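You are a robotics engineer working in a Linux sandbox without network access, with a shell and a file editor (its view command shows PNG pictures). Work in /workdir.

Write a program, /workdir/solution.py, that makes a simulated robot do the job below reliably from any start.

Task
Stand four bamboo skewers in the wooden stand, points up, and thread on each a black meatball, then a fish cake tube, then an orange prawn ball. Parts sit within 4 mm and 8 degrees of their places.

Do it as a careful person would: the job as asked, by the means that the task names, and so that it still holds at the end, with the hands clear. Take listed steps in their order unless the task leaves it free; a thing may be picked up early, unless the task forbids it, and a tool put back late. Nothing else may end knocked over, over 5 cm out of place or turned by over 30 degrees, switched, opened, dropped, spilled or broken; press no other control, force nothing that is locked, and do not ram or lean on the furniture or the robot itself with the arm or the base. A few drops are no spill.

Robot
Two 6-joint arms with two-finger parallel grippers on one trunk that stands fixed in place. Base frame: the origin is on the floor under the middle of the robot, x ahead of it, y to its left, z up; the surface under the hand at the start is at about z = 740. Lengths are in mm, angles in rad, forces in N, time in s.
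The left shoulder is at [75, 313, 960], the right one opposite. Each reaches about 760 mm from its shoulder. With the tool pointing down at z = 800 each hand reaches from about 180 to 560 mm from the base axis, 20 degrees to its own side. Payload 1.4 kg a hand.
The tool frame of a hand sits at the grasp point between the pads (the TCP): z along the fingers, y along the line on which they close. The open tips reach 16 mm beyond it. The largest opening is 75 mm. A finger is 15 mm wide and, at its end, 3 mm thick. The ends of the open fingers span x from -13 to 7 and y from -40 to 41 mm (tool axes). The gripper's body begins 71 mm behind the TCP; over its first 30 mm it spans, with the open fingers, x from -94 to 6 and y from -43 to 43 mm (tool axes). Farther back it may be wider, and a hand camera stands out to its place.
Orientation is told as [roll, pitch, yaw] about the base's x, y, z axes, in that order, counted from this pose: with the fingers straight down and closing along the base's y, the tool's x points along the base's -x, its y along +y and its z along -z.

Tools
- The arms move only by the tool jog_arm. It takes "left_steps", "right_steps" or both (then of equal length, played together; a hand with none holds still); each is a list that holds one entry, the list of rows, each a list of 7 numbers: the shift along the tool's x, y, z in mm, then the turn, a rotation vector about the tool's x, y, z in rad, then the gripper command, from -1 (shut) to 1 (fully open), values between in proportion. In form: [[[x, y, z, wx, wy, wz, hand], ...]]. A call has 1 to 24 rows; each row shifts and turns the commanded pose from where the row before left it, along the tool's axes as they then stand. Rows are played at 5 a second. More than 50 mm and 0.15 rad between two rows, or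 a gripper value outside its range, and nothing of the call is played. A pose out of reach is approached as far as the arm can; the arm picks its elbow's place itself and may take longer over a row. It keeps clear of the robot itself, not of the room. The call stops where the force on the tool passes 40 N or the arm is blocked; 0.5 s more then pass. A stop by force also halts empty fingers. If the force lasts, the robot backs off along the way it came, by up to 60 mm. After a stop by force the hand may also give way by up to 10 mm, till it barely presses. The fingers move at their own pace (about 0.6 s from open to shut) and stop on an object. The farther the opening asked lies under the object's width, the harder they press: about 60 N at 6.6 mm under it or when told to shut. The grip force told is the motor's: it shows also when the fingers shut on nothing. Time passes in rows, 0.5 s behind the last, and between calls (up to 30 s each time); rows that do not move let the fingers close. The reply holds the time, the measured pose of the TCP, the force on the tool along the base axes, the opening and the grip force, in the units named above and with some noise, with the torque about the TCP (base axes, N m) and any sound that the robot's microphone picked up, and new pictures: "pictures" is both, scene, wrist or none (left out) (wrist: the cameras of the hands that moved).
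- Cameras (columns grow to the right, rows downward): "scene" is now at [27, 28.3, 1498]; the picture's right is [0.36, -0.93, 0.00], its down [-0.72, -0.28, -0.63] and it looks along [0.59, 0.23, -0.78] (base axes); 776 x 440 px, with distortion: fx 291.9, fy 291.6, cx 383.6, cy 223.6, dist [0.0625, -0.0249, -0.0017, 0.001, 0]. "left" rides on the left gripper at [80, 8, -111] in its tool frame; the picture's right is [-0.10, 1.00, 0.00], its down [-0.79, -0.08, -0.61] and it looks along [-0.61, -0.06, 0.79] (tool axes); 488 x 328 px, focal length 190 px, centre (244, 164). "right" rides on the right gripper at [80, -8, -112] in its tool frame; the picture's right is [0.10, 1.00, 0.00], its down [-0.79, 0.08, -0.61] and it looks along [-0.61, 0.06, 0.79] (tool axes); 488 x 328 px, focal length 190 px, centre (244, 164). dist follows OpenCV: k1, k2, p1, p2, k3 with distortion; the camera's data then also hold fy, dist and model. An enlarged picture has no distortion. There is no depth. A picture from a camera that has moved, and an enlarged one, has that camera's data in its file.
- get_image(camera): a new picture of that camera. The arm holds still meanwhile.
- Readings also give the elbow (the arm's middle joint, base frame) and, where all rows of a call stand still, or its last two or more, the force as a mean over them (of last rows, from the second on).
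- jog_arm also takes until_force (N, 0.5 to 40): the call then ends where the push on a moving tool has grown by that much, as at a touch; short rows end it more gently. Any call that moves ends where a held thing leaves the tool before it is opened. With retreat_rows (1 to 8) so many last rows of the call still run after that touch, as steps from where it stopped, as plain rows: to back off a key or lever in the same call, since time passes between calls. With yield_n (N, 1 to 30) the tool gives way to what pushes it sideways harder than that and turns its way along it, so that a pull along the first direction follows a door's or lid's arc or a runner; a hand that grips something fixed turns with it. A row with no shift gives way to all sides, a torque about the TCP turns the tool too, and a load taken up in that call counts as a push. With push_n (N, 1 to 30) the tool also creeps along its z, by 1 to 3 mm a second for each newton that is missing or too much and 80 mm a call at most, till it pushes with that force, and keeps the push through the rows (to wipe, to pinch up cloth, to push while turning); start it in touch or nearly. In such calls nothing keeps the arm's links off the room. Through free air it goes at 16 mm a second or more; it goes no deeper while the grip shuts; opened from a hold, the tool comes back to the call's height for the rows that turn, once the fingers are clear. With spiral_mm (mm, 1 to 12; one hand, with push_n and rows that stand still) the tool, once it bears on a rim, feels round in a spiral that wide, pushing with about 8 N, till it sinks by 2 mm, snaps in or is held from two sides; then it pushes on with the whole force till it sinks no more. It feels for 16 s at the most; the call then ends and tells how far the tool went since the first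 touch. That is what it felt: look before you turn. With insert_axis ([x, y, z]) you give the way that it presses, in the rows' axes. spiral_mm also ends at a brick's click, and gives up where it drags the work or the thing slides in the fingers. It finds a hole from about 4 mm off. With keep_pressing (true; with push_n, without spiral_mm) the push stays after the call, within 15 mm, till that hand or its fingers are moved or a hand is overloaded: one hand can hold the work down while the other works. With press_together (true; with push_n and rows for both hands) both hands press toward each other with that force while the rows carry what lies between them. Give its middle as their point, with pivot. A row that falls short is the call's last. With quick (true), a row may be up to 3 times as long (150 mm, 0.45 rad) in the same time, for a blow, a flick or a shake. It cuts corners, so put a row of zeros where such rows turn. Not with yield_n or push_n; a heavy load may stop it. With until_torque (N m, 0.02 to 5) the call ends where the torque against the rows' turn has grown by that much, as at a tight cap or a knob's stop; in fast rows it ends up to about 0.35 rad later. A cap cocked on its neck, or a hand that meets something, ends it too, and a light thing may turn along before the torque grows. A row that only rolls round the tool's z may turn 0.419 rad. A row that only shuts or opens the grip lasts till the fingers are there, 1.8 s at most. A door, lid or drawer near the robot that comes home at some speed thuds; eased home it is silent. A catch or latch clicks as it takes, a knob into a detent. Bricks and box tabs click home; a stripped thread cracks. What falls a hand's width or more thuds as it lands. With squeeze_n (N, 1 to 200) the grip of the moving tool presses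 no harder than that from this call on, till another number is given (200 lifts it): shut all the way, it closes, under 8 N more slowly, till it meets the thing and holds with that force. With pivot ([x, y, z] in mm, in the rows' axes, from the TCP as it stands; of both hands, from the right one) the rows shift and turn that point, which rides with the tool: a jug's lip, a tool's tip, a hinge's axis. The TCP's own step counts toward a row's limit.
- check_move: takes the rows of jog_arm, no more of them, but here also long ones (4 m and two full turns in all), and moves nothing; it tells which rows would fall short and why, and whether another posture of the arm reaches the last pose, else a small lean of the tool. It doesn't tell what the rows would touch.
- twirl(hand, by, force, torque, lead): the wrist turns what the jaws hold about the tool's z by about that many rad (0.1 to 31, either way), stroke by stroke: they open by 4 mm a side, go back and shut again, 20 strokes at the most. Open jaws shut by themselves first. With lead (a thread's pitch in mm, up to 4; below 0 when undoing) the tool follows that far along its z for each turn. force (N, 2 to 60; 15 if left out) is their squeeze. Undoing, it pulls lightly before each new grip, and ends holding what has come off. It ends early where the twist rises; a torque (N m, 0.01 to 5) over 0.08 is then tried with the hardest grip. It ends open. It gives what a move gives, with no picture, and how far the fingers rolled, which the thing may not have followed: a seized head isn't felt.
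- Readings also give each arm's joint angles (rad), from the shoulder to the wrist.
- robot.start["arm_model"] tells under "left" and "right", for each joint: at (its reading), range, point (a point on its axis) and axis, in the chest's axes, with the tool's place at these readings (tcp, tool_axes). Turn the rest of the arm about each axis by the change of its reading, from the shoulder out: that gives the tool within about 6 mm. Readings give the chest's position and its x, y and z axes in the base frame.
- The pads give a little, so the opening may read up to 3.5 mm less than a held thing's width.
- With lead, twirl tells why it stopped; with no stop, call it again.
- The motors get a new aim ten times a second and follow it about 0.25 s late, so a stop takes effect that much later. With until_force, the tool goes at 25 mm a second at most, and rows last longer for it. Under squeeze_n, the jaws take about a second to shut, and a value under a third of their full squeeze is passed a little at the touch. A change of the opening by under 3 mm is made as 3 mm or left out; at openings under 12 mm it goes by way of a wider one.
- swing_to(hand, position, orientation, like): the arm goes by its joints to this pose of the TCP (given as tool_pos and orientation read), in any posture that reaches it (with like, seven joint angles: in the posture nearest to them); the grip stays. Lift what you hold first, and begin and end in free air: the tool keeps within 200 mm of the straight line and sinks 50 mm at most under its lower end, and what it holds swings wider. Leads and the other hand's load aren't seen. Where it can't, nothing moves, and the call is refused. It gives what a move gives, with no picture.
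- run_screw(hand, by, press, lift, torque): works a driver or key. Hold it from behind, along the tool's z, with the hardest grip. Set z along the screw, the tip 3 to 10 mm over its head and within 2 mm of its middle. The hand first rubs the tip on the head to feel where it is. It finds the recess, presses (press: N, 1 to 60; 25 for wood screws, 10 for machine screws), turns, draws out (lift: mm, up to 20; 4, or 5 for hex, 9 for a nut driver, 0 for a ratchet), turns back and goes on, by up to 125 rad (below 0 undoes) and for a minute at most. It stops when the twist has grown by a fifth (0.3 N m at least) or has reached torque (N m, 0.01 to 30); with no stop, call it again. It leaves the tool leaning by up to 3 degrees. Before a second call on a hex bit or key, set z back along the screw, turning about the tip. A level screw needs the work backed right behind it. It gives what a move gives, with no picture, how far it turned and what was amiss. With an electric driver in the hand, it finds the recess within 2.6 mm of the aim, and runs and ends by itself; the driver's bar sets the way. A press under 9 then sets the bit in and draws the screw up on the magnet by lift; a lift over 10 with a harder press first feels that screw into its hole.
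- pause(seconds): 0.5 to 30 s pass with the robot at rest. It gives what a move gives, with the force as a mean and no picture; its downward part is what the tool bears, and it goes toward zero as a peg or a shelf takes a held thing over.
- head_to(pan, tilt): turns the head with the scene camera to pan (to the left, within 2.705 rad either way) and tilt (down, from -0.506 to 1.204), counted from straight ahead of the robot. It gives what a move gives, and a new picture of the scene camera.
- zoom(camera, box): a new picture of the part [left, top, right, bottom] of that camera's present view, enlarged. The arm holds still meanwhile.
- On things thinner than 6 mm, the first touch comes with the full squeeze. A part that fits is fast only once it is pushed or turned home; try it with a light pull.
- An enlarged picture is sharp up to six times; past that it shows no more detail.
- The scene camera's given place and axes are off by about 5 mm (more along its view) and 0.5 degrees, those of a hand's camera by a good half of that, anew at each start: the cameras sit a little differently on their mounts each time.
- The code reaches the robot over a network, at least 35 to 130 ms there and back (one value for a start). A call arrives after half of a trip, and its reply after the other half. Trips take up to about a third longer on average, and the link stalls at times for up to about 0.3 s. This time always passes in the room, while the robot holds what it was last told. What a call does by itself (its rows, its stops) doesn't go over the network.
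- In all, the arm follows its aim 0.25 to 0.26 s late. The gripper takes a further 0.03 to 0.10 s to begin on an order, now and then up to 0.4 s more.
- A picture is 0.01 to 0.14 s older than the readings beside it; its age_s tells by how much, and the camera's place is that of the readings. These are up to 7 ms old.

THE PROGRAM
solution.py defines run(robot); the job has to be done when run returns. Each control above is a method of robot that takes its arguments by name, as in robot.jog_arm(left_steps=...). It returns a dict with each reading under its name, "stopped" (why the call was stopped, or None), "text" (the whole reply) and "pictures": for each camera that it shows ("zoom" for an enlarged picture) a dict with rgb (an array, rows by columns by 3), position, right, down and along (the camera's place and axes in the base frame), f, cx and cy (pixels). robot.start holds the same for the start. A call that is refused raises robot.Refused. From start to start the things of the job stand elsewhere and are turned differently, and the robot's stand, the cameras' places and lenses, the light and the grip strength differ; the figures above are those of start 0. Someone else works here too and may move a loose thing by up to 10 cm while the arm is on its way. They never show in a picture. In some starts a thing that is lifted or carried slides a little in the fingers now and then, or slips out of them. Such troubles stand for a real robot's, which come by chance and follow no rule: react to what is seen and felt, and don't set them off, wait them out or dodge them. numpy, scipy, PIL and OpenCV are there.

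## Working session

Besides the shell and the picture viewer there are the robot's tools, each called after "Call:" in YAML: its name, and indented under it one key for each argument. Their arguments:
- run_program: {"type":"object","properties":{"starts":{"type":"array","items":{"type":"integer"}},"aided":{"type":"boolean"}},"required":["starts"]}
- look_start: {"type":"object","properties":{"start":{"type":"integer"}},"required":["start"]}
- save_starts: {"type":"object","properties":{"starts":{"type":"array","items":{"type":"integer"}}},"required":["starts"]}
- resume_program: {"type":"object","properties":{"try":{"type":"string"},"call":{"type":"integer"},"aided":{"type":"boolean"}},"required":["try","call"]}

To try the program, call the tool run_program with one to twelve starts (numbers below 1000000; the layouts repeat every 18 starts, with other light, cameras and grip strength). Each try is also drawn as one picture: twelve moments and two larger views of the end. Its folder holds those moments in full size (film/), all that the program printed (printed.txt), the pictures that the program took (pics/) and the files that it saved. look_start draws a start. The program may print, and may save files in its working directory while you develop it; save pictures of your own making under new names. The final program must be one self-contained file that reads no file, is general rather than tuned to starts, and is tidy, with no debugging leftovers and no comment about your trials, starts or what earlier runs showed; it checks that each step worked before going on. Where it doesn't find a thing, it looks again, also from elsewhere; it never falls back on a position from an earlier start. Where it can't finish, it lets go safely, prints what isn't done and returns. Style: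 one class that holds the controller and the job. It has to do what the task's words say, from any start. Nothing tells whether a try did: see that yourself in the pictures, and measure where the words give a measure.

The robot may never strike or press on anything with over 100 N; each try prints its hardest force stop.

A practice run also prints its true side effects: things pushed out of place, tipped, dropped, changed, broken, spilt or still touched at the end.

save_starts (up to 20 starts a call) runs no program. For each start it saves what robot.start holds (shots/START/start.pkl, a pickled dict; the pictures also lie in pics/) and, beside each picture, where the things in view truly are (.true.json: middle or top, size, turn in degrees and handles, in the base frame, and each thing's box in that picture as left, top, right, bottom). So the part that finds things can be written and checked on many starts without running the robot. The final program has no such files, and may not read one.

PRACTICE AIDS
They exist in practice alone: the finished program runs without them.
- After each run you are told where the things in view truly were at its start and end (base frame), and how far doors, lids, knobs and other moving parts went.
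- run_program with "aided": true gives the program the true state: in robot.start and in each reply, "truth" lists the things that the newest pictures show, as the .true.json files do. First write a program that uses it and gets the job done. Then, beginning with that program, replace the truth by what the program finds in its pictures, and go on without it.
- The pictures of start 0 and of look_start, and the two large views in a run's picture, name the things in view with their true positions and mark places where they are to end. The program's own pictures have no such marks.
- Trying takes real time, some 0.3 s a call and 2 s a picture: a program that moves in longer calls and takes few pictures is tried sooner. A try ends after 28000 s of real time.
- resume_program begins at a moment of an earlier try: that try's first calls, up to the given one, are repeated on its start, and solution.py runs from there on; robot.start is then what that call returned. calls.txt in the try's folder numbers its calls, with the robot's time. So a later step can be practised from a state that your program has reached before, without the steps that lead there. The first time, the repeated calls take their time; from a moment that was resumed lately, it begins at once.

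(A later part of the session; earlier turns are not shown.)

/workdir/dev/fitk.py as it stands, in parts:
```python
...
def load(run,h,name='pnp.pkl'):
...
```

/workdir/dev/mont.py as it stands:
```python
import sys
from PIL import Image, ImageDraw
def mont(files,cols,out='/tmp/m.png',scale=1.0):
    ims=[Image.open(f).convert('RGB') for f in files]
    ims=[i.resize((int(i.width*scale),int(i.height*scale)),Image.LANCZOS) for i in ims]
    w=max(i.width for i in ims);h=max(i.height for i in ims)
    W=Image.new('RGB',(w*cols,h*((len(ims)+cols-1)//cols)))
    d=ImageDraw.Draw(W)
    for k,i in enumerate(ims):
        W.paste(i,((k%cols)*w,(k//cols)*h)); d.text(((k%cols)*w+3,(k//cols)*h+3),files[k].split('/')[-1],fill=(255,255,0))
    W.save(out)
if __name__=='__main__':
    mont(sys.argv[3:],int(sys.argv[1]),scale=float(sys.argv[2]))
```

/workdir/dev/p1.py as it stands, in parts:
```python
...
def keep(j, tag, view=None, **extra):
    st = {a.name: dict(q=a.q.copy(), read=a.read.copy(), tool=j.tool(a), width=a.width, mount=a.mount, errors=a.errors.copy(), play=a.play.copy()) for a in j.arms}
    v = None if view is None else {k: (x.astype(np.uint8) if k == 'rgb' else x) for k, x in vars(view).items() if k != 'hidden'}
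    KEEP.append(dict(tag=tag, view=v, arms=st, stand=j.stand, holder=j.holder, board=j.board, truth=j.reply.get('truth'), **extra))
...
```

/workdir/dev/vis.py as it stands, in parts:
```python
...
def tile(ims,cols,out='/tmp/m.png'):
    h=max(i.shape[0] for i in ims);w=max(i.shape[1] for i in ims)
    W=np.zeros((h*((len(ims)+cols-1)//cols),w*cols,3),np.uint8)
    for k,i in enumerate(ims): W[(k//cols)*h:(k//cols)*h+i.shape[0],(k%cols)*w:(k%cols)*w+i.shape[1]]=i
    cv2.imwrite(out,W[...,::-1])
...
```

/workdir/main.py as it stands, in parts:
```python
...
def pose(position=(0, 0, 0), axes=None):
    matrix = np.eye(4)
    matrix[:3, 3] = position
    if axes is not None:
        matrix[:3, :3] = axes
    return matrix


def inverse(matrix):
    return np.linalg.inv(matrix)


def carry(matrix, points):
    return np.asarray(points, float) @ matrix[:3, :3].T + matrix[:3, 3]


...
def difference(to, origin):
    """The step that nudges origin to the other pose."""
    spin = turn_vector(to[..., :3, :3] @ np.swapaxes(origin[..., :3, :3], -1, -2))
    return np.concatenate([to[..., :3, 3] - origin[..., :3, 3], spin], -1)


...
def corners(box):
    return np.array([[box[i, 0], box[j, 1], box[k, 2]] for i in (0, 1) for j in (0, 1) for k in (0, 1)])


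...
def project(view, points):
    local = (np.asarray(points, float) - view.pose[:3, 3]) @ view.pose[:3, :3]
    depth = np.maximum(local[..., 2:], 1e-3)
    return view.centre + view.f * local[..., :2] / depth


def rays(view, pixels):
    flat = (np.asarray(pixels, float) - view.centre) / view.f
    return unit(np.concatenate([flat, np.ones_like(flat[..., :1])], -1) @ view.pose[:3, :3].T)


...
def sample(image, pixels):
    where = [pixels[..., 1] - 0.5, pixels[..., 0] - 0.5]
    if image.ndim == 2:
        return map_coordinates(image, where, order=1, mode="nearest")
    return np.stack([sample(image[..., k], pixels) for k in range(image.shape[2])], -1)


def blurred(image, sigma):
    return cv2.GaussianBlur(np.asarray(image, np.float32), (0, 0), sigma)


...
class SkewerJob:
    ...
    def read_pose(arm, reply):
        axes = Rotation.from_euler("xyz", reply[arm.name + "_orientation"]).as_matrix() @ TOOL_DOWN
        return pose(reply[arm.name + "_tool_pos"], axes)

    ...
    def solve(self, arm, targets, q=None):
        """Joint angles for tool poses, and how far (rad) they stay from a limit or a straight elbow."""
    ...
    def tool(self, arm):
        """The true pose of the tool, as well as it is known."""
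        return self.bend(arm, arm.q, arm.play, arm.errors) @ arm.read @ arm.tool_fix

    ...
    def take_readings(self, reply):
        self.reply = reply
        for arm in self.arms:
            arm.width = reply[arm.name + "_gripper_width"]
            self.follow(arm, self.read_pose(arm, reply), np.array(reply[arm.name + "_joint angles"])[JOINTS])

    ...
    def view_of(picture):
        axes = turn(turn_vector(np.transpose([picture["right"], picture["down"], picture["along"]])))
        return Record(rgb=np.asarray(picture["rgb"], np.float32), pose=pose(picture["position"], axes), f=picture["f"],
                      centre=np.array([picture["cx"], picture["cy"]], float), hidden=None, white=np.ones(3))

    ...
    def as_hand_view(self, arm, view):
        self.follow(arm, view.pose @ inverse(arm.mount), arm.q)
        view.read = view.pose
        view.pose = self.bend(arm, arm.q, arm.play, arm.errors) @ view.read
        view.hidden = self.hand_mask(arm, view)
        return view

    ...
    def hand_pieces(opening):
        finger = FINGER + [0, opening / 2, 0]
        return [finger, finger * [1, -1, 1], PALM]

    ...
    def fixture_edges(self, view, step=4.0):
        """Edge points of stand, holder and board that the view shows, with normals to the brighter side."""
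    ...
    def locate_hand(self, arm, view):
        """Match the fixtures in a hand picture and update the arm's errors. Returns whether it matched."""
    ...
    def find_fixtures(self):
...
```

Call:
run_program:
  starts: [16]
  aided: true

```text
start 16: the program ran to its end; ended at 121 s after 116 calls; force stops 0; side effects: none; picture: runs/007_start16/film.png
truly, at the start (base frame, mm): bamboo skewer middle [662.0, -220.0, 834.0], turned -90.0 degrees; pierced meatball middle [337.0, 19.0, 753.0], turned -147.0 degrees; fish cake tube middle [555.0, -177.0, 763.0], turned -66.0 degrees; pierced prawn ball middle [440.0, -324.0, 762.0], turned 122.0 degrees; bamboo skewer middle [662.0, -260.0, 834.0], turned -90.0 degrees; pierced meatball middle [341.0, 63.0, 752.0], turned 85.0 degrees; fish cake tube middle [555.0, 297.0, 763.0], turned 42.0 degrees; pierced prawn ball middle [373.0, -233.0, 752.0], turned -170.0 degrees; bamboo skewer middle [662.0, -300.0, 834.0], turned -90.0 degrees; pierced meatball middle [356.0, 141.0, 752.0], turned -178.0 degrees; fish cake tube middle [613.0, -50.0, 763.0], turned -3.0 degrees; pierced prawn ball middle [329.0, -340.0, 753.0], turned 125.0 degrees; bamboo skewer middle [662.0, -340.0, 834.0], turned -90.0 degrees; pierced meatball middle [413.0, 246.0, 762.0], turned 77.0 degrees; fish cake tube middle [695.0, 222.0, 763.0], turned 136.0 degrees; pierced prawn ball middle [343.0, -130.0, 752.0], turned 10.0 degrees
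truly, at the end (base frame, mm): bamboo skewer middle [662.0, -220.0, 834.0], turned -90.0 degrees; pierced meatball middle [337.0, 19.0, 753.0], turned -147.0 degrees; fish cake tube middle [555.0, -177.0, 763.0], turned -66.0 degrees; pierced prawn ball middle [440.0, -324.0, 762.0], turned 122.0 degrees; bamboo skewer middle [662.0, -260.0, 834.0], turned -90.0 degrees; pierced meatball middle [341.0, 63.0, 752.0], turned 85.0 degrees; fish cake tube middle [555.0, 297.0, 763.0], turned 42.0 degrees; pierced prawn ball middle [373.0, -233.0, 752.0], turned -170.0 degrees; bamboo skewer middle [662.0, -300.0, 834.0], turned -90.0 degrees; pierced meatball middle [356.0, 141.0, 752.0], turned -178.0 degrees; fish cake tube middle [613.0, -50.0, 763.0], turned -3.0 degrees; pierced prawn ball middle [329.0, -340.0, 753.0], turned 125.0 degrees; bamboo skewer middle [662.0, -340.0, 834.0], turned -90.0 degrees; pierced meatball middle [413.0, 246.0, 762.0], turned 77.0 degrees; fish cake tube middle [695.0, 222.0, 763.0], turned 136.0 degrees; pierced prawn ball middle [343.0, -130.0, 752.0], turned 10.0 degrees
t err [ 4.44 -3.06  3.75] [-0.24 -0.68 -0.25] F [5.1, -0.9, 1.6] t 53.1 None w 40.1
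park left err [ 0.74  2.18 -1.72] [ 0.07  0.01 -0.23] F [-2.9, -2.7, -2.0] t 56.6 None w 40.1
cal right err [3.34 0.86 0.01] [ 0.38 -0.6  -0.02] F [-4.3, -3.5, -2.5] t 60.2 None w 74.9
   look cal True [-0.83 -7.79 -2.47] [ 0.23  1.62 -0.05]
cal right err [ 0.64 -0.1   1.57] [ 0.02 -0.12 -0.17] F [4.8, 1.6, 1.1] t 62.5 None w 74.9
   look cal True [ 1.25 -0.38 -1.31] [-0.17 -0.23  0.27]
cal right err [-0.78 -0.59  0.19] [-0.18  0.38 -0.05] F [-5.9, -0.8, -1.4] t 64.9 None w 74.9
   look cal True [-0.07 -0.7   0.11] [-0.04 -0.11  0.1 ]
cal right err [-1.62  0.54 -0.82] [0.04 0.35 0.14] F [-3.9, -4.0, -0.5] t 67.6 None w 74.9
   look cal True [ 0.46 -0.36  0.24] [-0.12  0.11  0.01]
cal right err [-0.77 -2.05  1.83] [-0.41  0.05 -0.35] F [3.4, 3.4, -0.2] t 69.6 None w 74.9
   look cal True [ 0.06  0.7  -0.1 ] [ 0.01 -0.01 -0.01]
cal right err [-1.64 -1.41  0.4 ] [0.24 0.13 0.02] F [-4.7, -2.2, -1.5] t 72.1 None w 74.9
   look cal True [0.15 0.06 0.02] [ 0.17 -0.04  0.06]
fing right err [-0.72 -3.49  1.06] [-0.25 -0.08  0.01] F [-7.8, -0.7, -1.2] t 74.6 None w 74.9
fing right err [-0.44  1.22 -3.35] [ 0.22  0.18 -0.14] F [0.0, -0.9, 1.6] t 76.2 None w 74.9
   settled False right err [ 1.06 -0.03  0.35] [-0.4  -0.72  0.19] F [2.4, 0.9, -1.5] t 83.1 None w 74.9
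   look fing True [ 1.54 -0.44 -2.02] [0.09 0.13 0.04]
   look fing27 True [ 0.25 -0.1   0.18] [-0.02  0.01 -0.06]
   look fing0 True [ 0.09 -0.06  0.12] [ 0.   -0.05  0.  ]
up right err [-1.07  1.65  0.37] [ 0.2  -0.61 -0.12] F [3.5, -0.5, 0.6] t 102.2 None w 40.1
park right err [-3.59  0.63 -1.37] [ 0.26  0.68 -0.08] F [-1.8, 3.4, -2.9] t 105.2 None w 40.1
obs left err [-3.62  0.41 -2.35] [0.6  0.44 0.36] F [-3.8, 1.2, -0.1] t 110.4 None w 40.1
   look obs True [ 1.16 -0.15 -0.09] [ 0.08  0.03 -0.03]
side right err [ 1.85  0.88 -0.62] [0.25 0.34 0.24] F [-5.0, -3.0, -0.1] t 114.1 None w 40.1
   look sideR True [-0.62 -0.15 -0.36] [-0.    0.01 -0.16]
   look side True [ 0.85 -0.15 -0.1 ] [ 0.05  0.06 -0.05]
side right err [-1.15 -0.12 -0.07] [-0.14  0.24 -0.07] F [-4.2, -2.5, -0.7] t 117.4 None w 40.1
   look sideR True [0.19 0.15 0.24] [-0.04 -0.06 -0.21]
   look side True [ 0.82 -0.12 -0.07] [ 0.04  0.06 -0.06]
side right err [-0.75  2.12 -0.34] [-0.17  0.16  0.28] F [-3.9, -0.4, 0.0] t 121.1 None w 40.1
   look sideR True [ 0.32 -0.26 -0.1 ] [-0.12  0.01  0.01]
   look side True [ 0.79 -0.12 -0.28] [ 0.02  0.09 -0.08]
```

```bash
cd /workdir && head -26 runs/007_start16/printed.txt; cat > /tmp/t4.py <<'E'
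import sys; sys.path.insert(0,'/workdir'); sys.path.insert(0,'/workdir/dev')
from main import *
import pickle
from vis import tile
np.set_printoptions(precision=2,suppress=True,linewidth=220)
K=pickle.load(open('/workdir/runs/007_start16/keep.pkl','rb'))
print([(i,k['tag']) for i,k in enumerate(K)])
tile([k['view']['rgb'] for k in K if k['tag'].startswith('fingz')][:9],3)
E
python3 /tmp/t4.py
```

```text
park left err [-1.42  2.5  -3.07] [-0.28  0.94 -0.28] F [-3.3, -3.2, -3.0] t 3.8 None w 74.9
park right err [ 2.53  0.78 -4.04] [0.46 0.35 0.14] F [1.6, -2.6, 2.4] t 5.8 None w 74.9
cal left err [-5.44 -1.03 -0.05] [-0.17  0.4   0.22] F [-4.7, 5.5, -2.9] t 11.8 None w 74.9
   look cal True [ 2.65  9.11 -2.16] [ 2.68  2.27 -1.86]
cal left err [0.28 1.69 2.09] [-0.2  -0.3   0.32] F [4.1, -3.6, 0.4] t 14.1 None w 74.9
   look cal True [ 0.17  0.28 -5.29] [ 0.19 -0.03 -0.23]
cal left err [ 1.08 -0.   -0.07] [ 0.08 -0.09 -0.06] F [-5.9, 2.4, -0.6] t 16.5 None w 74.9
   look cal True [ 1.9  -0.12 -1.06] [ 0.28  0.17 -0.14]
cal left err [ 0.49  0.7  -0.2 ] [0.02 0.52 0.04] F [-1.9, 2.1, -0.2] t 19.2 None w 74.9
   look cal True [-0.72 -0.77 -1.1 ] [ 0.03 -0.18  0.  ]
cal left err [-0.31  0.48  0.49] [-0.14 -0.37 -0.19] F [3.4, -3.6, -0.4] t 21.4 None w 74.9
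   look cal True [ 0.94 -0.61 -0.93] [-0.15  0.16 -0.21]
cal left err [-0.16 -0.79  0.13] [-0.63  0.35  0.37] F [-3.7, 2.9, -0.8] t 23.9 None w 74.9
   look cal True [ 0.17  0.95 -0.52] [0.17 0.01 0.04]
fing left err [1.06 1.7  0.96] [ 0.13 -0.17 -0.16] F [-12.9, 4.0, -2.9] t 26.5 None w 74.9
fing left err [-0.48  1.25  0.21] [ 0.05 -0.09  0.12] F [0.8, 1.6, 1.5] t 28.1 None w 74.9
   settled False left err [ 0.26 -0.5   1.15] [0.25 0.33 0.03] F [-6.3, 2.3, -1.0] t 34.1 None w 74.9
   look fing True [ 1.31 -0.72 -1.11] [-0.11  0.13 -0.09]
   look fing27 True [-0.13  0.2  -0.37] [ 0.01 -0.01 -0.02]
   look fing0 True [-0.23  0.22 -0.38] [ 0.06 -0.    0.02]
up left err [ 4.44 -3.06  3.75] [-0.24 -0.68 -0.25] F [5.1, -0.9, 1.6] t 53.1 None w 40.1
park left err [ 0.74  2.18 -1.72] [ 0.07  0.01 -0.23] F [-2.9, -2.7, -2.0] t 56.6 None w 40.1
cal right err [3.34 0.86 0.01] [ 0.38 -0.6  -0.02] F [-4.3, -3.5, -2.5] t 60.2 None w 74.9
   look cal True [-0.83 -7.79 -2.47] [ 0.23  1.62 -0.05]
cal right err [ 0.64 -0.1   1.57] [ 0.02 -0.12 -0.17] F [4.8, 1.6, 1.1] t 62.5 None w 74.9
   look cal True [ 1.25 -0.38 -1.31] [-0.17 -0.23  0.27]
[(0, 'wide'), (1, 'cal'), (2, 'cal'), (3, 'cal'), (4, 'cal'), (5, 'cal'), (6, 'cal'), (7, 'fing'), (8, 'fingz75'), (9, 'fingz45'), (10, 'fing27'), (11, 'fingz27'), (12, 'fingz12'), (13, 'fing0'), (14, 'fingz0'), (15, 'cal'), (16, 'cal'), (17, 'cal'), (18, 'cal'), (19, 'cal'), (20, 'cal'), (21, 'fing'), (22, 'fingz75'), (23, 'fingz45'), (24, 'fing27'), (25, 'fingz27'), (26, 'fingz12'), (27, 'fing0'), (28, 'fingz0'), (29, 'obs'), (30, 'sideR'), (31, 'side'), (32, 'sidez'), (33, 'sides'), (34, 'sideR'), (35, 'side'), (36, 'sidez'), (37, 'sides'), (38, 'sideR'), (39, 'side'), (40, 'sidez'), (41, 'sides')]
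```

View /tmp/m.png

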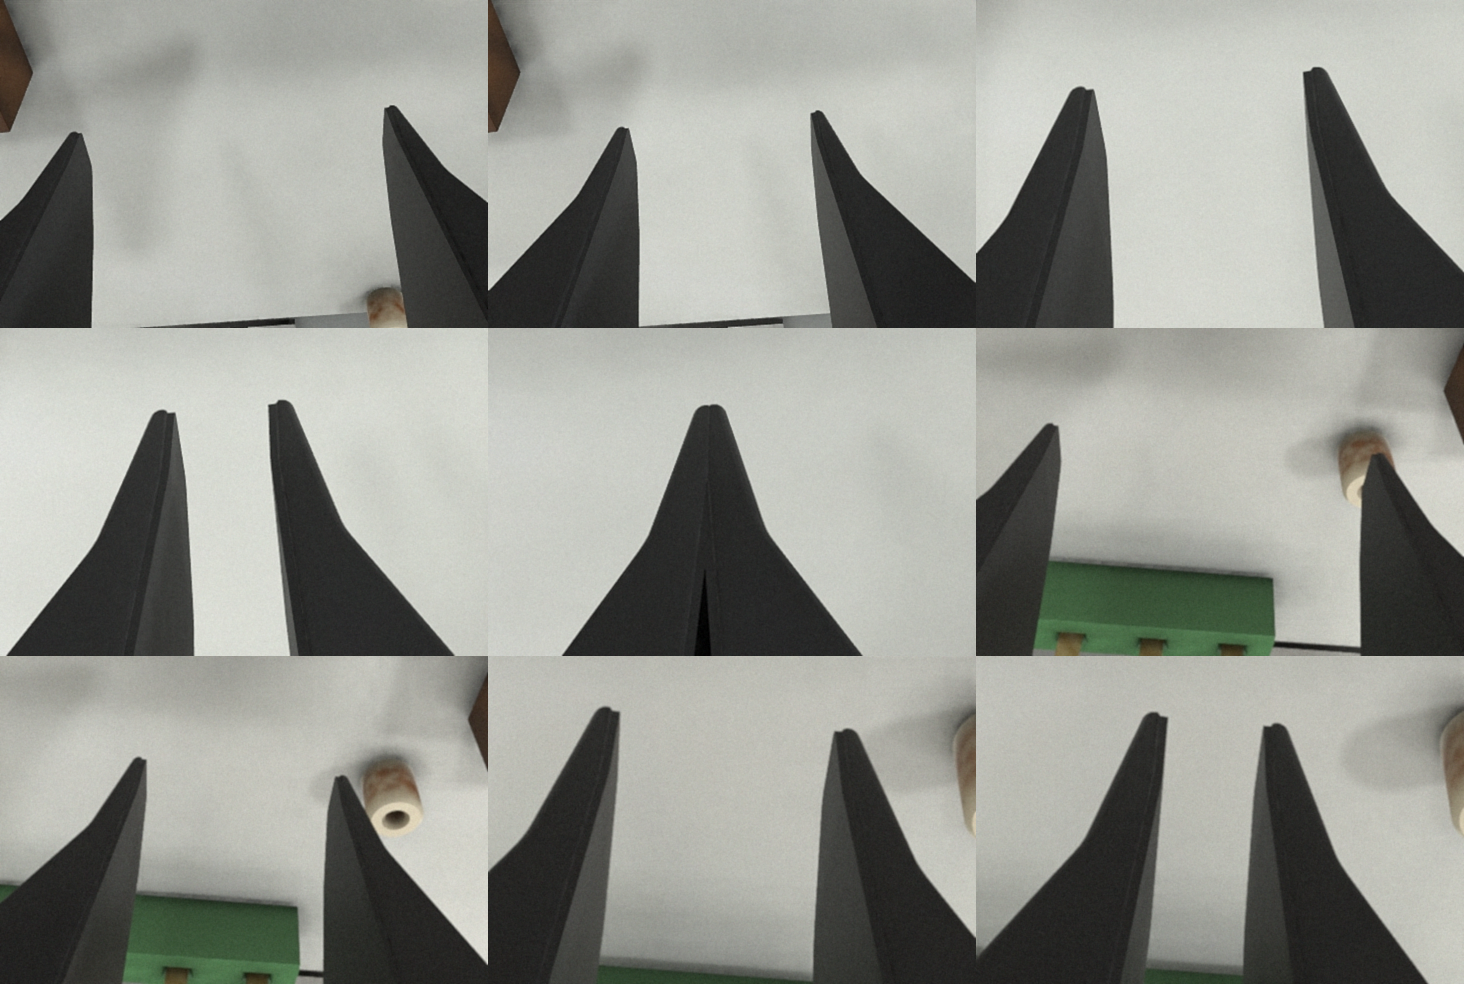

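```bash
cd /workdir && cat > /tmp/t5.py <<'E'
import sys; sys.path.insert(0,'/workdir'); sys.path.insert(0,'/workdir/dev')
from main import *
import pickle
from vis import tile
np.set_printoptions(precision=2,suppress=True,linewidth=220)
K=pickle.load(open('/workdir/runs/007_start16/keep.pkl','rb'))
ims=[]
for i in (32,33,36,37,40,41):
    k=K[i];v=Record(**k['view']);a=k['arms']['right'];im=cv2.resize(v.rgb,None,fx=443/v.rgb.shape[0],fy=443/v.rgb.shape[0],interpolation=cv2.INTER_CUBIC);s=443/v.rgb.shape[0]
    im=np.clip((im/255.)**0.6*255,0,255).astype(np.uint8)
    for piece in SkewerJob.hand_pieces(a['width'])+[carry(a['mount'],corners(np.array([[-12,-12,-24],[12,12,0]])))]:
        px=project(v,carry(a['tool'],piece))*s
        cv2.polylines(im,[cv2.convexHull(np.int32(px*16))],True,(255,0,255),1,cv2.LINE_AA,4)
    ims.append(im)
tile(ims,2)
E
python3 /tmp/t5.py
```

```text
(no output)
```

View /tmp/m.png

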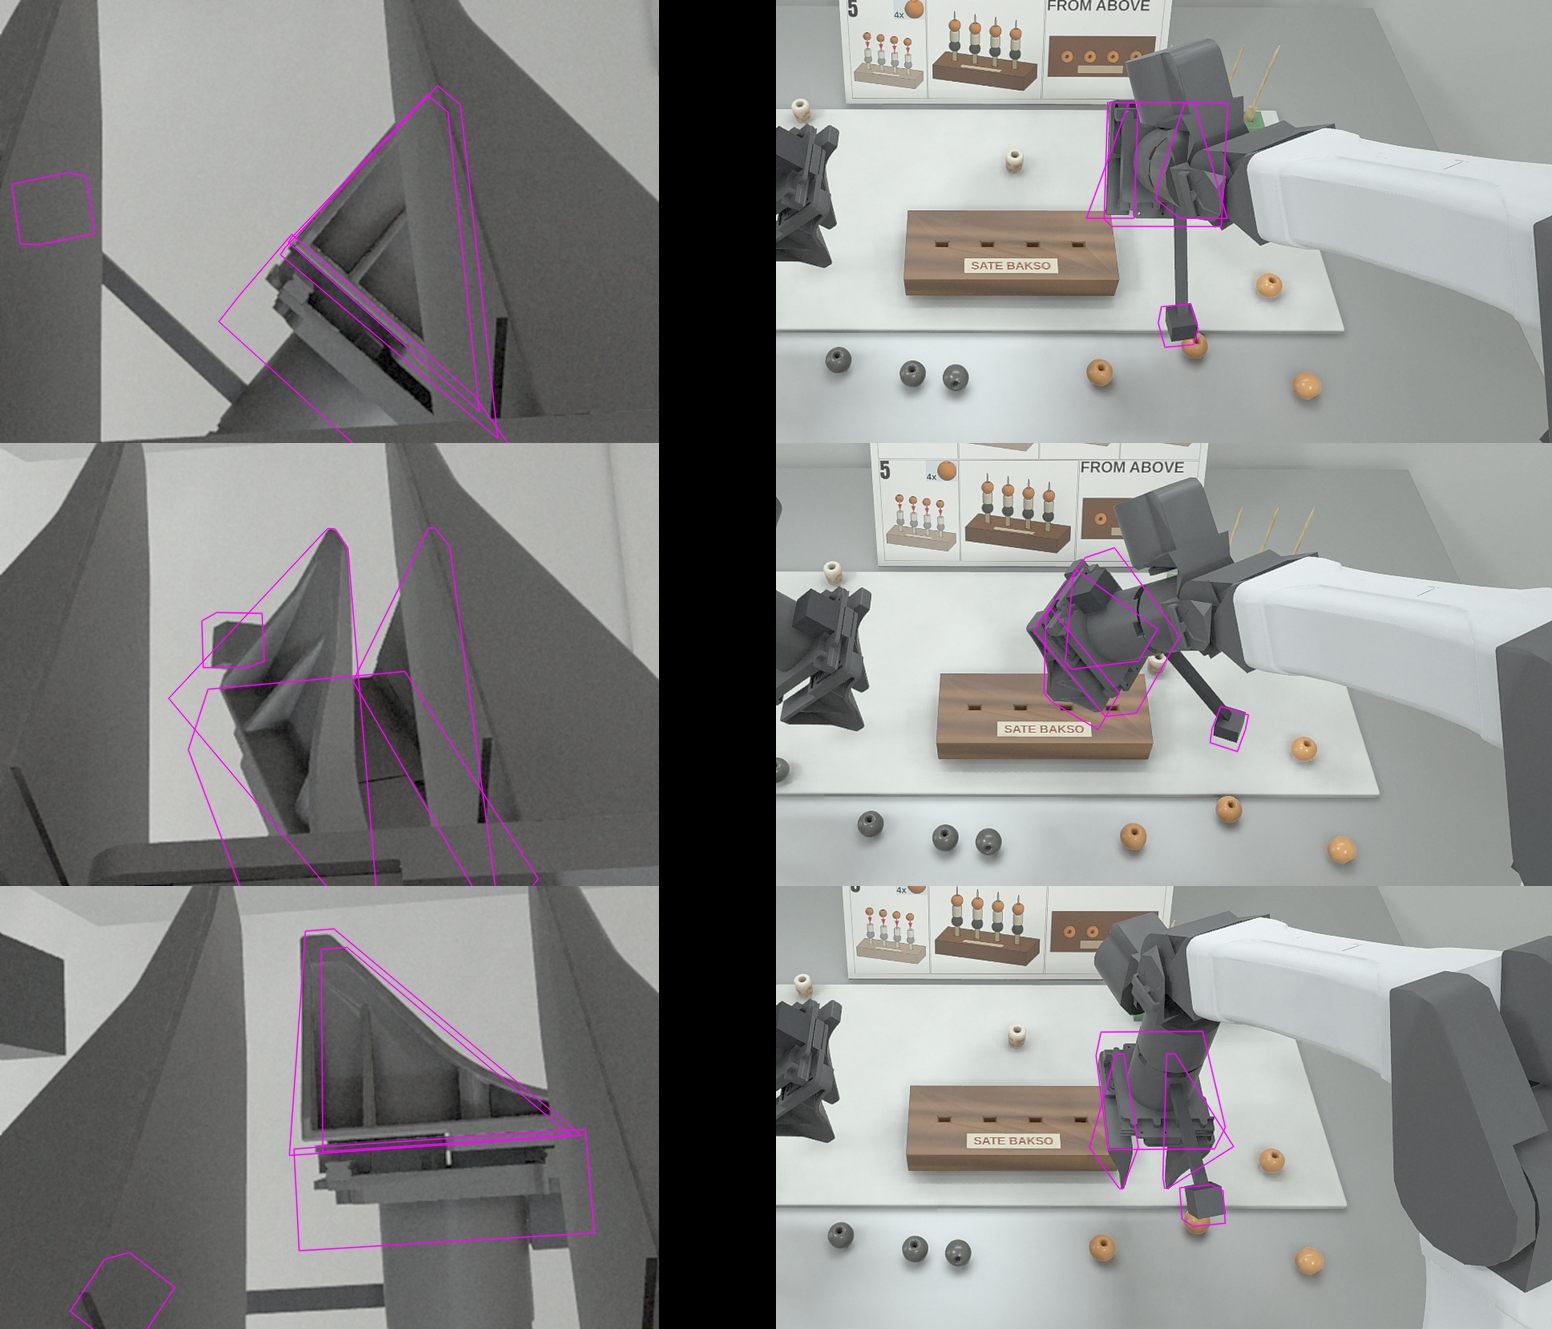

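```bash
cd /workdir && cat > /tmp/t6.py <<'E'
import sys; sys.path.insert(0,'/workdir'); sys.path.insert(0,'/workdir/dev')
from main import *
import pickle
np.set_printoptions(precision=3,suppress=True,linewidth=220)
K=pickle.load(open('/workdir/runs/007_start16/keep.pkl','rb'))
a0=K[29]['arms']['left']
for i in range(29,42):
    a=K[i]['arms']['left']
    print(i,K[i]['tag'],difference(a['read'],a0['read'])*[1,1,1,57.3,57.3,57.3],difference(a['tool'],a0['tool'])[:3],a['play'],(a['q']-a0['q'])*1000)
print(a0['mount'])
for r in ('005_start1','005_start2'):
  st,log,pics=pickle.load(open(f'/workdir/runs/{r}/data.pkl','rb'))
  for h in('left','right'):
    M=[inverse(SkewerJob.read_pose(Record(name=h),log[i]))@SkewerJob.view_of(p).pose for hh,i,p in pics[5:] if hh==h]
    M0=inverse(SkewerJob.read_pose(Record(name=h),st))@SkewerJob.view_of(st['pictures'][h]).pose
    d=np.array([difference(m,M0) for m in M])*[1,1,1,57.3,57.3,57.3];print(h,M0[:3,3],d.mean(0),d.std(0))
print(pics[6][2].keys(),pics[6][2]['position'],pics[6][2]['right'])
E
python3 /tmp/t6.py
```

```text
29 obs [0. 0. 0. 0. 0. 0.] [0. 0. 0.] [ 0.599  1.    -1.     1.    -0.984 -1.   ] [0. 0. 0. 0. 0. 0.]
30 sideR [-0.906 -0.504  0.663 -0.073 -0.133 -0.02 ] [-0.748 -0.062  0.254] [ 1.    -0.869  0.818 -0.231 -1.    -0.364] [ 1.572 -5.608  5.455 -3.692 -0.451  1.907]
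31 side [ 0.03  -0.203  0.129 -0.013 -0.03  -0.034] [ 0.1   -0.212  0.158] [ 0.628  0.967 -1.     0.983 -0.899 -1.   ] [ 0.458 -0.099 -0.291 -0.052 -0.149 -0.154]
32 sidez [ 0.123 -0.203  0.129 -0.013 -0.029 -0.037] [ 0.188 -0.23   0.166] [ 0.61   1.    -1.     1.    -0.907 -1.   ] [ 0.402  0.279 -0.82   0.215 -0.173 -0.303]
33 sides [ 0.123 -0.203  0.129 -0.013 -0.029 -0.037] [ 0.188 -0.23   0.166] [ 0.61   1.    -1.     1.    -0.907 -1.   ] [ 0.402  0.279 -0.82   0.215 -0.173 -0.303]
34 sideR [-0.806 -0.704  0.763 -0.073 -0.133 -0.02 ] [-0.579 -0.29   0.381] [ 1.    -0.879  0.851 -0.3   -0.959 -0.04 ] [ 2.072 -5.359  4.734 -3.684 -0.329  2.578]
35 side [ 0.165 -0.505  0.253 -0.024 -0.048 -0.065] [ 0.238 -0.413  0.308] [ 0.689  1.    -1.     0.92  -0.924 -0.87 ] [ 1.138  0.302 -1.233 -0.027 -0.223  0.087]
36 sidez [ 0.158 -0.505  0.252 -0.023 -0.048 -0.068] [ 0.231 -0.413  0.308] [ 0.689  1.    -1.     0.92  -0.924 -0.87 ] [ 1.138  0.302 -1.233 -0.027 -0.223  0.087]
37 sides [ 0.158 -0.505  0.252 -0.023 -0.048 -0.068] [ 0.231 -0.413  0.308] [ 0.689  1.    -1.     0.92  -0.924 -0.87 ] [ 1.138  0.302 -1.233 -0.027 -0.223  0.087]
38 sideR [-0.706 -1.104  1.063 -0.073 -0.213 -0.052] [-0.529 -0.669  0.676] [ 1.    -1.     0.943 -0.623 -0.821  0.183] [ 3.21  -6.08   4.597 -4.656  0.087  3.245]
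39 side [ 0.208 -0.712  0.41  -0.049 -0.078 -0.094] [ 0.258 -0.788  0.396] [ 0.437  1.    -1.     0.863 -1.    -0.886] [ 1.521  0.15  -1.477 -0.197 -0.568  0.039]
40 sidez [ 0.209 -0.712  0.41  -0.049 -0.081 -0.094] [ 0.258 -0.788  0.396] [ 0.437  1.    -1.     0.863 -1.    -0.886] [ 1.521  0.15  -1.477 -0.197 -0.568  0.039]
41 sides [ 0.209 -0.712  0.41  -0.049 -0.081 -0.094] [ 0.258 -0.788  0.396] [ 0.437  1.    -1.     0.863 -1.    -0.886] [ 1.521  0.15  -1.477 -0.197 -0.568  0.039]
[[  -0.099   -0.787   -0.609   79.148]
 [   0.995   -0.079   -0.06     7.422]
 [  -0.001   -0.611    0.791 -111.636]
 [   0.       0.       0.       1.   ]]
left [  80.481    7.418 -111.62 ] [-0.419 -0.221 -0.054 -0.059 -0.085 -0.014] [0.224 0.159 0.15  0.042 0.037 0.03 ]
right [  79.215   -7.629 -111.2  ] [ 0.559 -0.532  0.362 -0.054  0.021 -0.084] [0.235 0.21  0.175 0.045 0.036 0.032]
left [  80.646    7.921 -111.592] [-0.098 -0.345 -0.228 -0.    -0.005 -0.028] [0.163 0.278 0.176 0.039 0.039 0.03 ]
right [  79.646   -8.126 -110.956] [ 0.597 -0.5   -0.133  0.04   0.044 -0.009] [0.272 0.212 0.202 0.05  0.032 0.029]
dict_keys(['position', 'right', 'down', 'along', 'f', 'cx', 'cy', 'age_s', 'rgb']) [343.6 -81.6 903.7] [-0.844  0.533  0.057]
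```

```bash
cd /workdir && cat > /tmp/t7.py <<'E'
import sys; sys.path.insert(0,'/workdir')
from main import *
import pickle,time
np.set_printoptions(precision=2,suppress=True,linewidth=220)
for run in ['005_start1','005_start2']:
  st,log,pics=pickle.load(open(f'/workdir/runs/{run}/data.pkl','rb'));out=pickle.load(open(f'/workdir/runs/{run}/pnp2.pkl','rb'))
  for var in 'cam','tool':
    class R:
        start=st
        def head_to(s,**k): return {'pictures':{'scene':pics[0][2]}}
        def zoom(s,**k): return {'pictures':{'zoom':pics[s.n.pop(0)][2]}}
    r=R();r.n=[4,1,2];j=SkewerJob(r);j.find_fixtures()
    byi={i:(p,o) for (h,i,p),o in zip(pics[5:],out)}
    for h in ('right','left'):
      arm=getattr(j,h);n=0;E=[]
      for i,l in enumerate(log):
        if l['h']!=h or l['tag']!='view': continue
        j.take_readings(l);p,o=byi[i]
        v=j.view_of(p)
        if var=='tool': v.pose=arm.read@arm.mount
        v=j.as_hand_view(arm,v)
        if n==0 and j.fixture_edges(v)[3].tolist().count(0)<170: continue
        pr=j.tool(arm);ok=j.locate_hand(arm,v);n+=1
        if n>6 and ok: E.append(difference(j.tool(arm),pr))
      print(run,var,h,len(E),np.sqrt(np.mean(np.square(E),0))*[1,1,1,57.3,57.3,57.3])
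E
python3 /tmp/t7.py
```

```text
005_start1 cam right 20 [0.37 0.46 0.25 0.05 0.06 0.08]
005_start1 cam left 20 [0.3  0.41 0.33 0.07 0.05 0.05]
005_start1 tool right 20 [0.33 0.43 0.27 0.06 0.05 0.09]
005_start1 tool left 20 [0.35 0.43 0.35 0.06 0.07 0.06]
005_start2 cam right 20 [0.34 0.38 0.27 0.05 0.04 0.07]
005_start2 cam left 20 [0.3  0.33 0.23 0.04 0.05 0.04]
005_start2 tool right 20 [0.35 0.4  0.33 0.05 0.05 0.08]
005_start2 tool left 20 [0.33 0.29 0.24 0.05 0.06 0.04]
```

```bash
cd /workdir && cat > /tmp/t8.py <<'E'
import sys; sys.path.insert(0,'/workdir'); sys.path.insert(0,'/workdir/dev')
from main import *
import pickle
from vis import tile
np.set_printoptions(precision=2,suppress=True,linewidth=220)
K=pickle.load(open('/workdir/runs/007_start16/keep.pkl','rb'))
def on_plane(v,px,axis,val):
    r=rays(v,px);return v.pose[:3,3]+r*((val-v.pose[axis,3])/r[...,axis])[...,None]
for h,idx in (('left',(8,9,11,12)),('right',(22,23,25,26))):
    O=[];D=[];
    for i in idx:
        k=K[i];a=k['arms'][h];v=Record(**k['view']);v.pose=a['mount'];w=a['width']
        g=blurred(v.rgb[...,1],0.7);dark=(g<100).astype(np.uint8)
        n,lab=cv2.connectedComponents(dark)
        out=[]
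        for s in (-1,1):
            seed=project(v,[-5,s*(w/2+2),0]).astype(int);m=lab==lab[seed[1],seed[0]]
            ys,xs=np.nonzero(m);P=on_plane(v,np.c_[xs,ys]+.5,0,-3.0)
            top=P[:,2]>P[:,2].max()-3
            c=np.c_[xs,ys][top].mean(0)+.5;O.append(v.pose[:3,3]-[0,s*w/2,0]);D.append((s,rays(v,c)));out.append(on_plane(v,c,0,-3.0))
        print(h,w,out,out[1][1]-out[0][1]-w)
    for s in(-1,1):
        A=sum(np.eye(3)-np.outer(d,d) for (q,d) in D if q==s);b=sum((np.eye(3)-np.outer(d,d))@o for o,(q,d) in zip(O,D) if q==s)
        print('  tri',s,np.linalg.solve(A,b))
# side view in tool frame
k=K[40];v=Record(**k['view']);a=k['arms']['right'];v.pose=inverse(a['tool'])@v.pose
xs,zs=np.meshgrid(np.arange(-110,100,0.25),np.arange(-140,30,0.25))
ims=[]
im=sample(v.rgb.astype(np.float32),project(v,np.stack([xs,np.full_like(xs,a['width']/2+3),zs],-1)));im=np.clip((im/255)**0.6*255,0,255).astype(np.uint8)
for x in range(-110,100,10): im[:,int((x+110)*4)]=(255,0,0) if x==0 else (im[:,int((x+110)*4)]*0.6+(0,100,0))
for z in range(-140,30,10): im[int((z+140)*4)]=(255,0,0) if z==0 else (im[int((z+140)*4)]*0.6+(0,100,0))
ims.append(im)
k=K[27];v=Record(**k['view']);a=k['arms']['right'];v.pose=a['mount']
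ys,zs=np.meshgrid(np.arange(-60,60,0.25),np.arange(-140,30,0.25))
im=sample(v.rgb.astype(np.float32),project(v,np.stack([np.full_like(ys,4),ys,zs],-1)));im=np.clip((im/255)**0.6*255,0,255).astype(np.uint8)
for x in range(-60,60,10): im[:,int((x+60)*4)]=(255,0,0) if x==0 else (im[:,int((x+60)*4)]*0.6+(0,100,0))
for z in range(-140,30,10): im[int((z+140)*4)]=(255,0,0) if z==0 else (im[int((z+140)*4)]*0.6+(0,100,0))
ims.append(im)
cv2.imwrite('/tmp/m.png',np.hstack(ims)[...,::-1])
E
python3 /tmp/t8.py
```

```text
left 74.9 [array([ -3.  , -45.27,  23.58]), array([-3.  , 37.79, 22.94])] 8.154514642102924
left 45.1 [array([ -3.  , -29.34,  23.47]), array([-3.  , 21.92, 23.05])] 6.157154683865343
left 26.9 [array([ -3.  , -19.73,  23.6 ]), array([-3.  , 12.39, 23.34])] 5.224922734536449
left 12.0 [array([ -3.  , -11.79,  23.58]), array([-3.  ,  4.42, 23.37])] 4.211903994813085
  tri -1 [ 1.94 -4.63 15.42]
  tri 1 [ 1.73 -1.39 15.42]
right 74.9 [array([ -3.  , -44.  ,  25.97]), array([-3.  , 41.15, 38.06])] 10.245108670809884
right 45.1 [array([ -3.  , -27.45,  25.61]), array([-3.  , 25.77, 25.33])] 8.123404790361924
right 26.9 [array([-3.  , -2.92, 25.95]), array([-3.  , -2.92, 25.95])] -26.9
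right 12.0 [array([-3.  , -1.34, 25.8 ]), array([-3.  , -1.34, 25.8 ])] -12.0
  tri -1 [ 27.24   5.3  -23.6 ]
  tri 1 [ 30.45 -13.4  -27.14]
```

View /tmp/m.png

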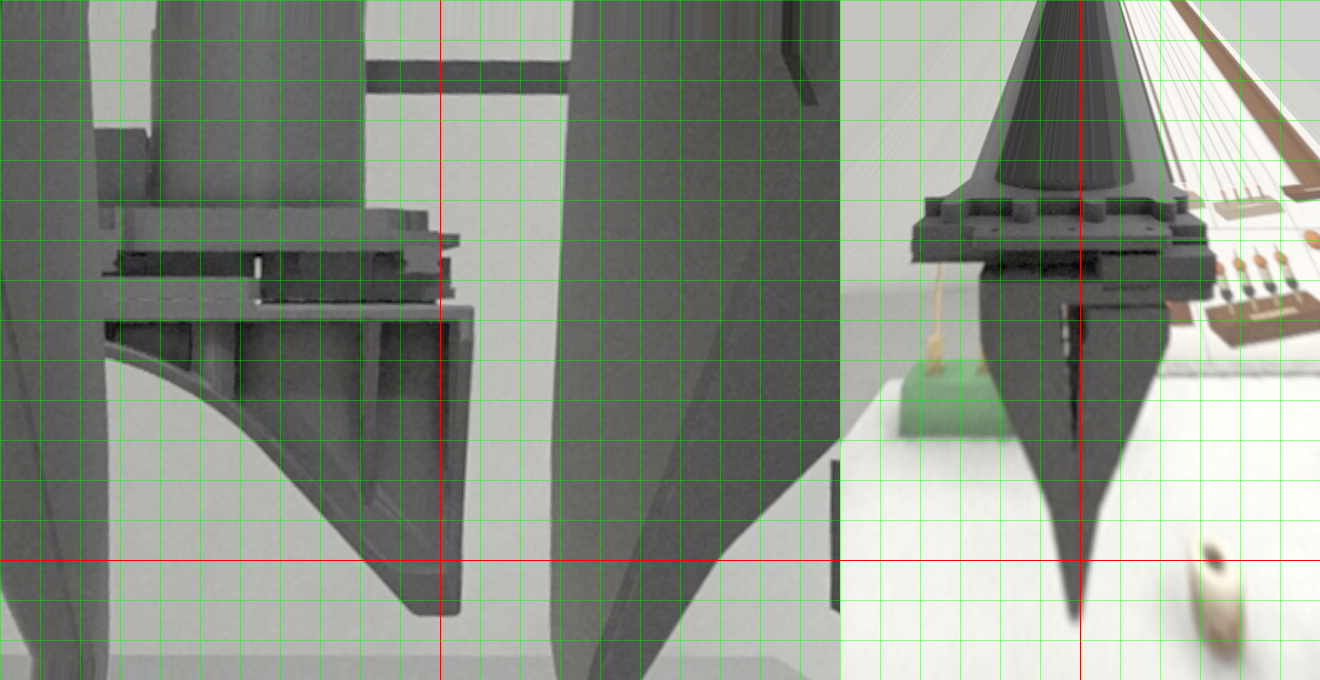

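```bash
cd /workdir && cat > /tmp/t9.py <<'E'
import sys; sys.path.insert(0,'/workdir'); sys.path.insert(0,'/workdir/dev')
from main import *
import pickle
from vis import tile
np.set_printoptions(precision=1,suppress=True,linewidth=220)
K=pickle.load(open('/workdir/runs/007_start16/keep.pkl','rb'))
ims=[K[0]['view']['rgb']]
for i in (5,19,34,30): ims.append(K[i]['view']['rgb'][::-1,::-1])
tile([ims[0]],1,'/tmp/a.png');tile(ims[1:],2,'/tmp/b.png')
v=Record(**K[0]['view']);print(K[0]['stand'][:3,3],v.pose[:3,3])
print([t for t in K[0]['truth']][:6])
print(K[5]['truth'])
E
python3 /tmp/t9.py | cut -c1-1500; python3 dev/mont.py 1 1 /tmp/a.png /tmp/b.png
```

```text
[478.7 -46.1   0. ] [  27.5   -0.1 1497. ]
[{'name': 'bamboo skewer', 'centre': [662.0, -220.0, 834.0], 'size': [11.0, 4.0, 148.0], 'yaw': -90.0, 'tilt': 0, 'foot_top_z': [760.0, 908.0]}, {'name': 'pierced meatball', 'centre': [337.0, 19.0, 753.0], 'size': [27.0, 26.0, 25.0], 'yaw': -147.0, 'tilt': 121, 'foot_top_z': [732.0, 774.0]}, {'name': 'fish cake tube', 'centre': [555.0, -177.0, 763.0], 'size': [22.0, 21.0, 26.0], 'yaw': -66.0, 'tilt': 0, 'foot_top_z': [750.0, 776.0]}, {'name': 'pierced prawn ball', 'centre': [440.0, -324.0, 762.0], 'size': [27.0, 26.0, 25.0], 'yaw': 122.0, 'tilt': 0, 'foot_top_z': [750.0, 775.0]}, {'name': 'bamboo skewer', 'centre': [662.0, -260.0, 834.0], 'size': [11.0, 4.0, 148.0], 'yaw': -90.0, 'tilt': 0, 'foot_top_z': [760.0, 908.0]}, {'name': 'pierced meatball', 'centre': [341.0, 63.0, 752.0], 'size': [27.0, 26.0, 25.0], 'yaw': 85.0, 'tilt': 0, 'foot_top_z': [740.0, 765.0]}]
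[{'name': 'bamboo skewer', 'centre': [662.0, -220.0, 834.0], 'size': [11.0, 4.0, 148.0], 'yaw': -90.0, 'tilt': 0, 'foot_top_z': [760.0, 908.0]}, {'name': 'pierced meatball', 'centre': [337.0, 19.0, 753.0], 'size': [27.0, 26.0, 25.0], 'yaw': -147.0, 'tilt': 121, 'foot_top_z': [732.0, 774.0]}, {'name': 'fish cake tube', 'centre': [555.0, -177.0, 763.0], 'size': [22.0, 21.0, 26.0], 'yaw': -66.0, 'tilt': 0, 'foot_top_z': [750.0, 776.0]}, {'name': 'pierced prawn ball', 'centre': [440.0, -324.0, 762.0], 'size': [27.0, 26.0, 25.0], 'yaw': 122.0, 'tilt': 0, 'foot_top_z': [750.0, 775.0]}, {'name': 'bamboo skewer', 'centre': [662.0, -260.0, 834.0], 'size': [11.0, 4.0, 148.0], 'yaw': -90.0, 'tilt': 0, 'foot_top_z': [760.0, 908.0]}, {'name': 'pierced meatball', 'centre': [341.0, 63.0, 752.0], 'size': [27.0, 26.0, 25.0], 'yaw': 85.0, 'tilt': 0, 'foot_top_z': [740.0, 765.0]}, {'name': 'fish cake tube', 'centre': [555.0, 297.0, 763.0], 'size': [22.0, 21.0, 26.0], 'yaw': 42.0, 'tilt': 0, 'foot_top_z': [750.0, 776.0]}, {'name': 'pierced prawn ball', 'centre': [373.0, -233.0, 752.0], 'size': [27.0, 26.0, 25.0], 'yaw': -170.0, 'tilt': 0, 'foot_top_z': [740.0, 765.0]}, {'name': 'bamboo skewer', 'centre': [662.0, -300.0, 834.0], 'size': [11.0, 4.0, 148.0], 'yaw': -90.0, 'tilt': 0, 'foot_top_z': [760.0, 908.0]}, {'name': 'pierced meatball', 'centre': [356.0, 141.0, 752.0], 'size': [27.0, 26.0, 25.0], 'yaw': -178.0, 'tilt': 0, 'foot_top_z': [740.0, 765.0]}, {'name': 'fish cake tube', 'centre': [613
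```

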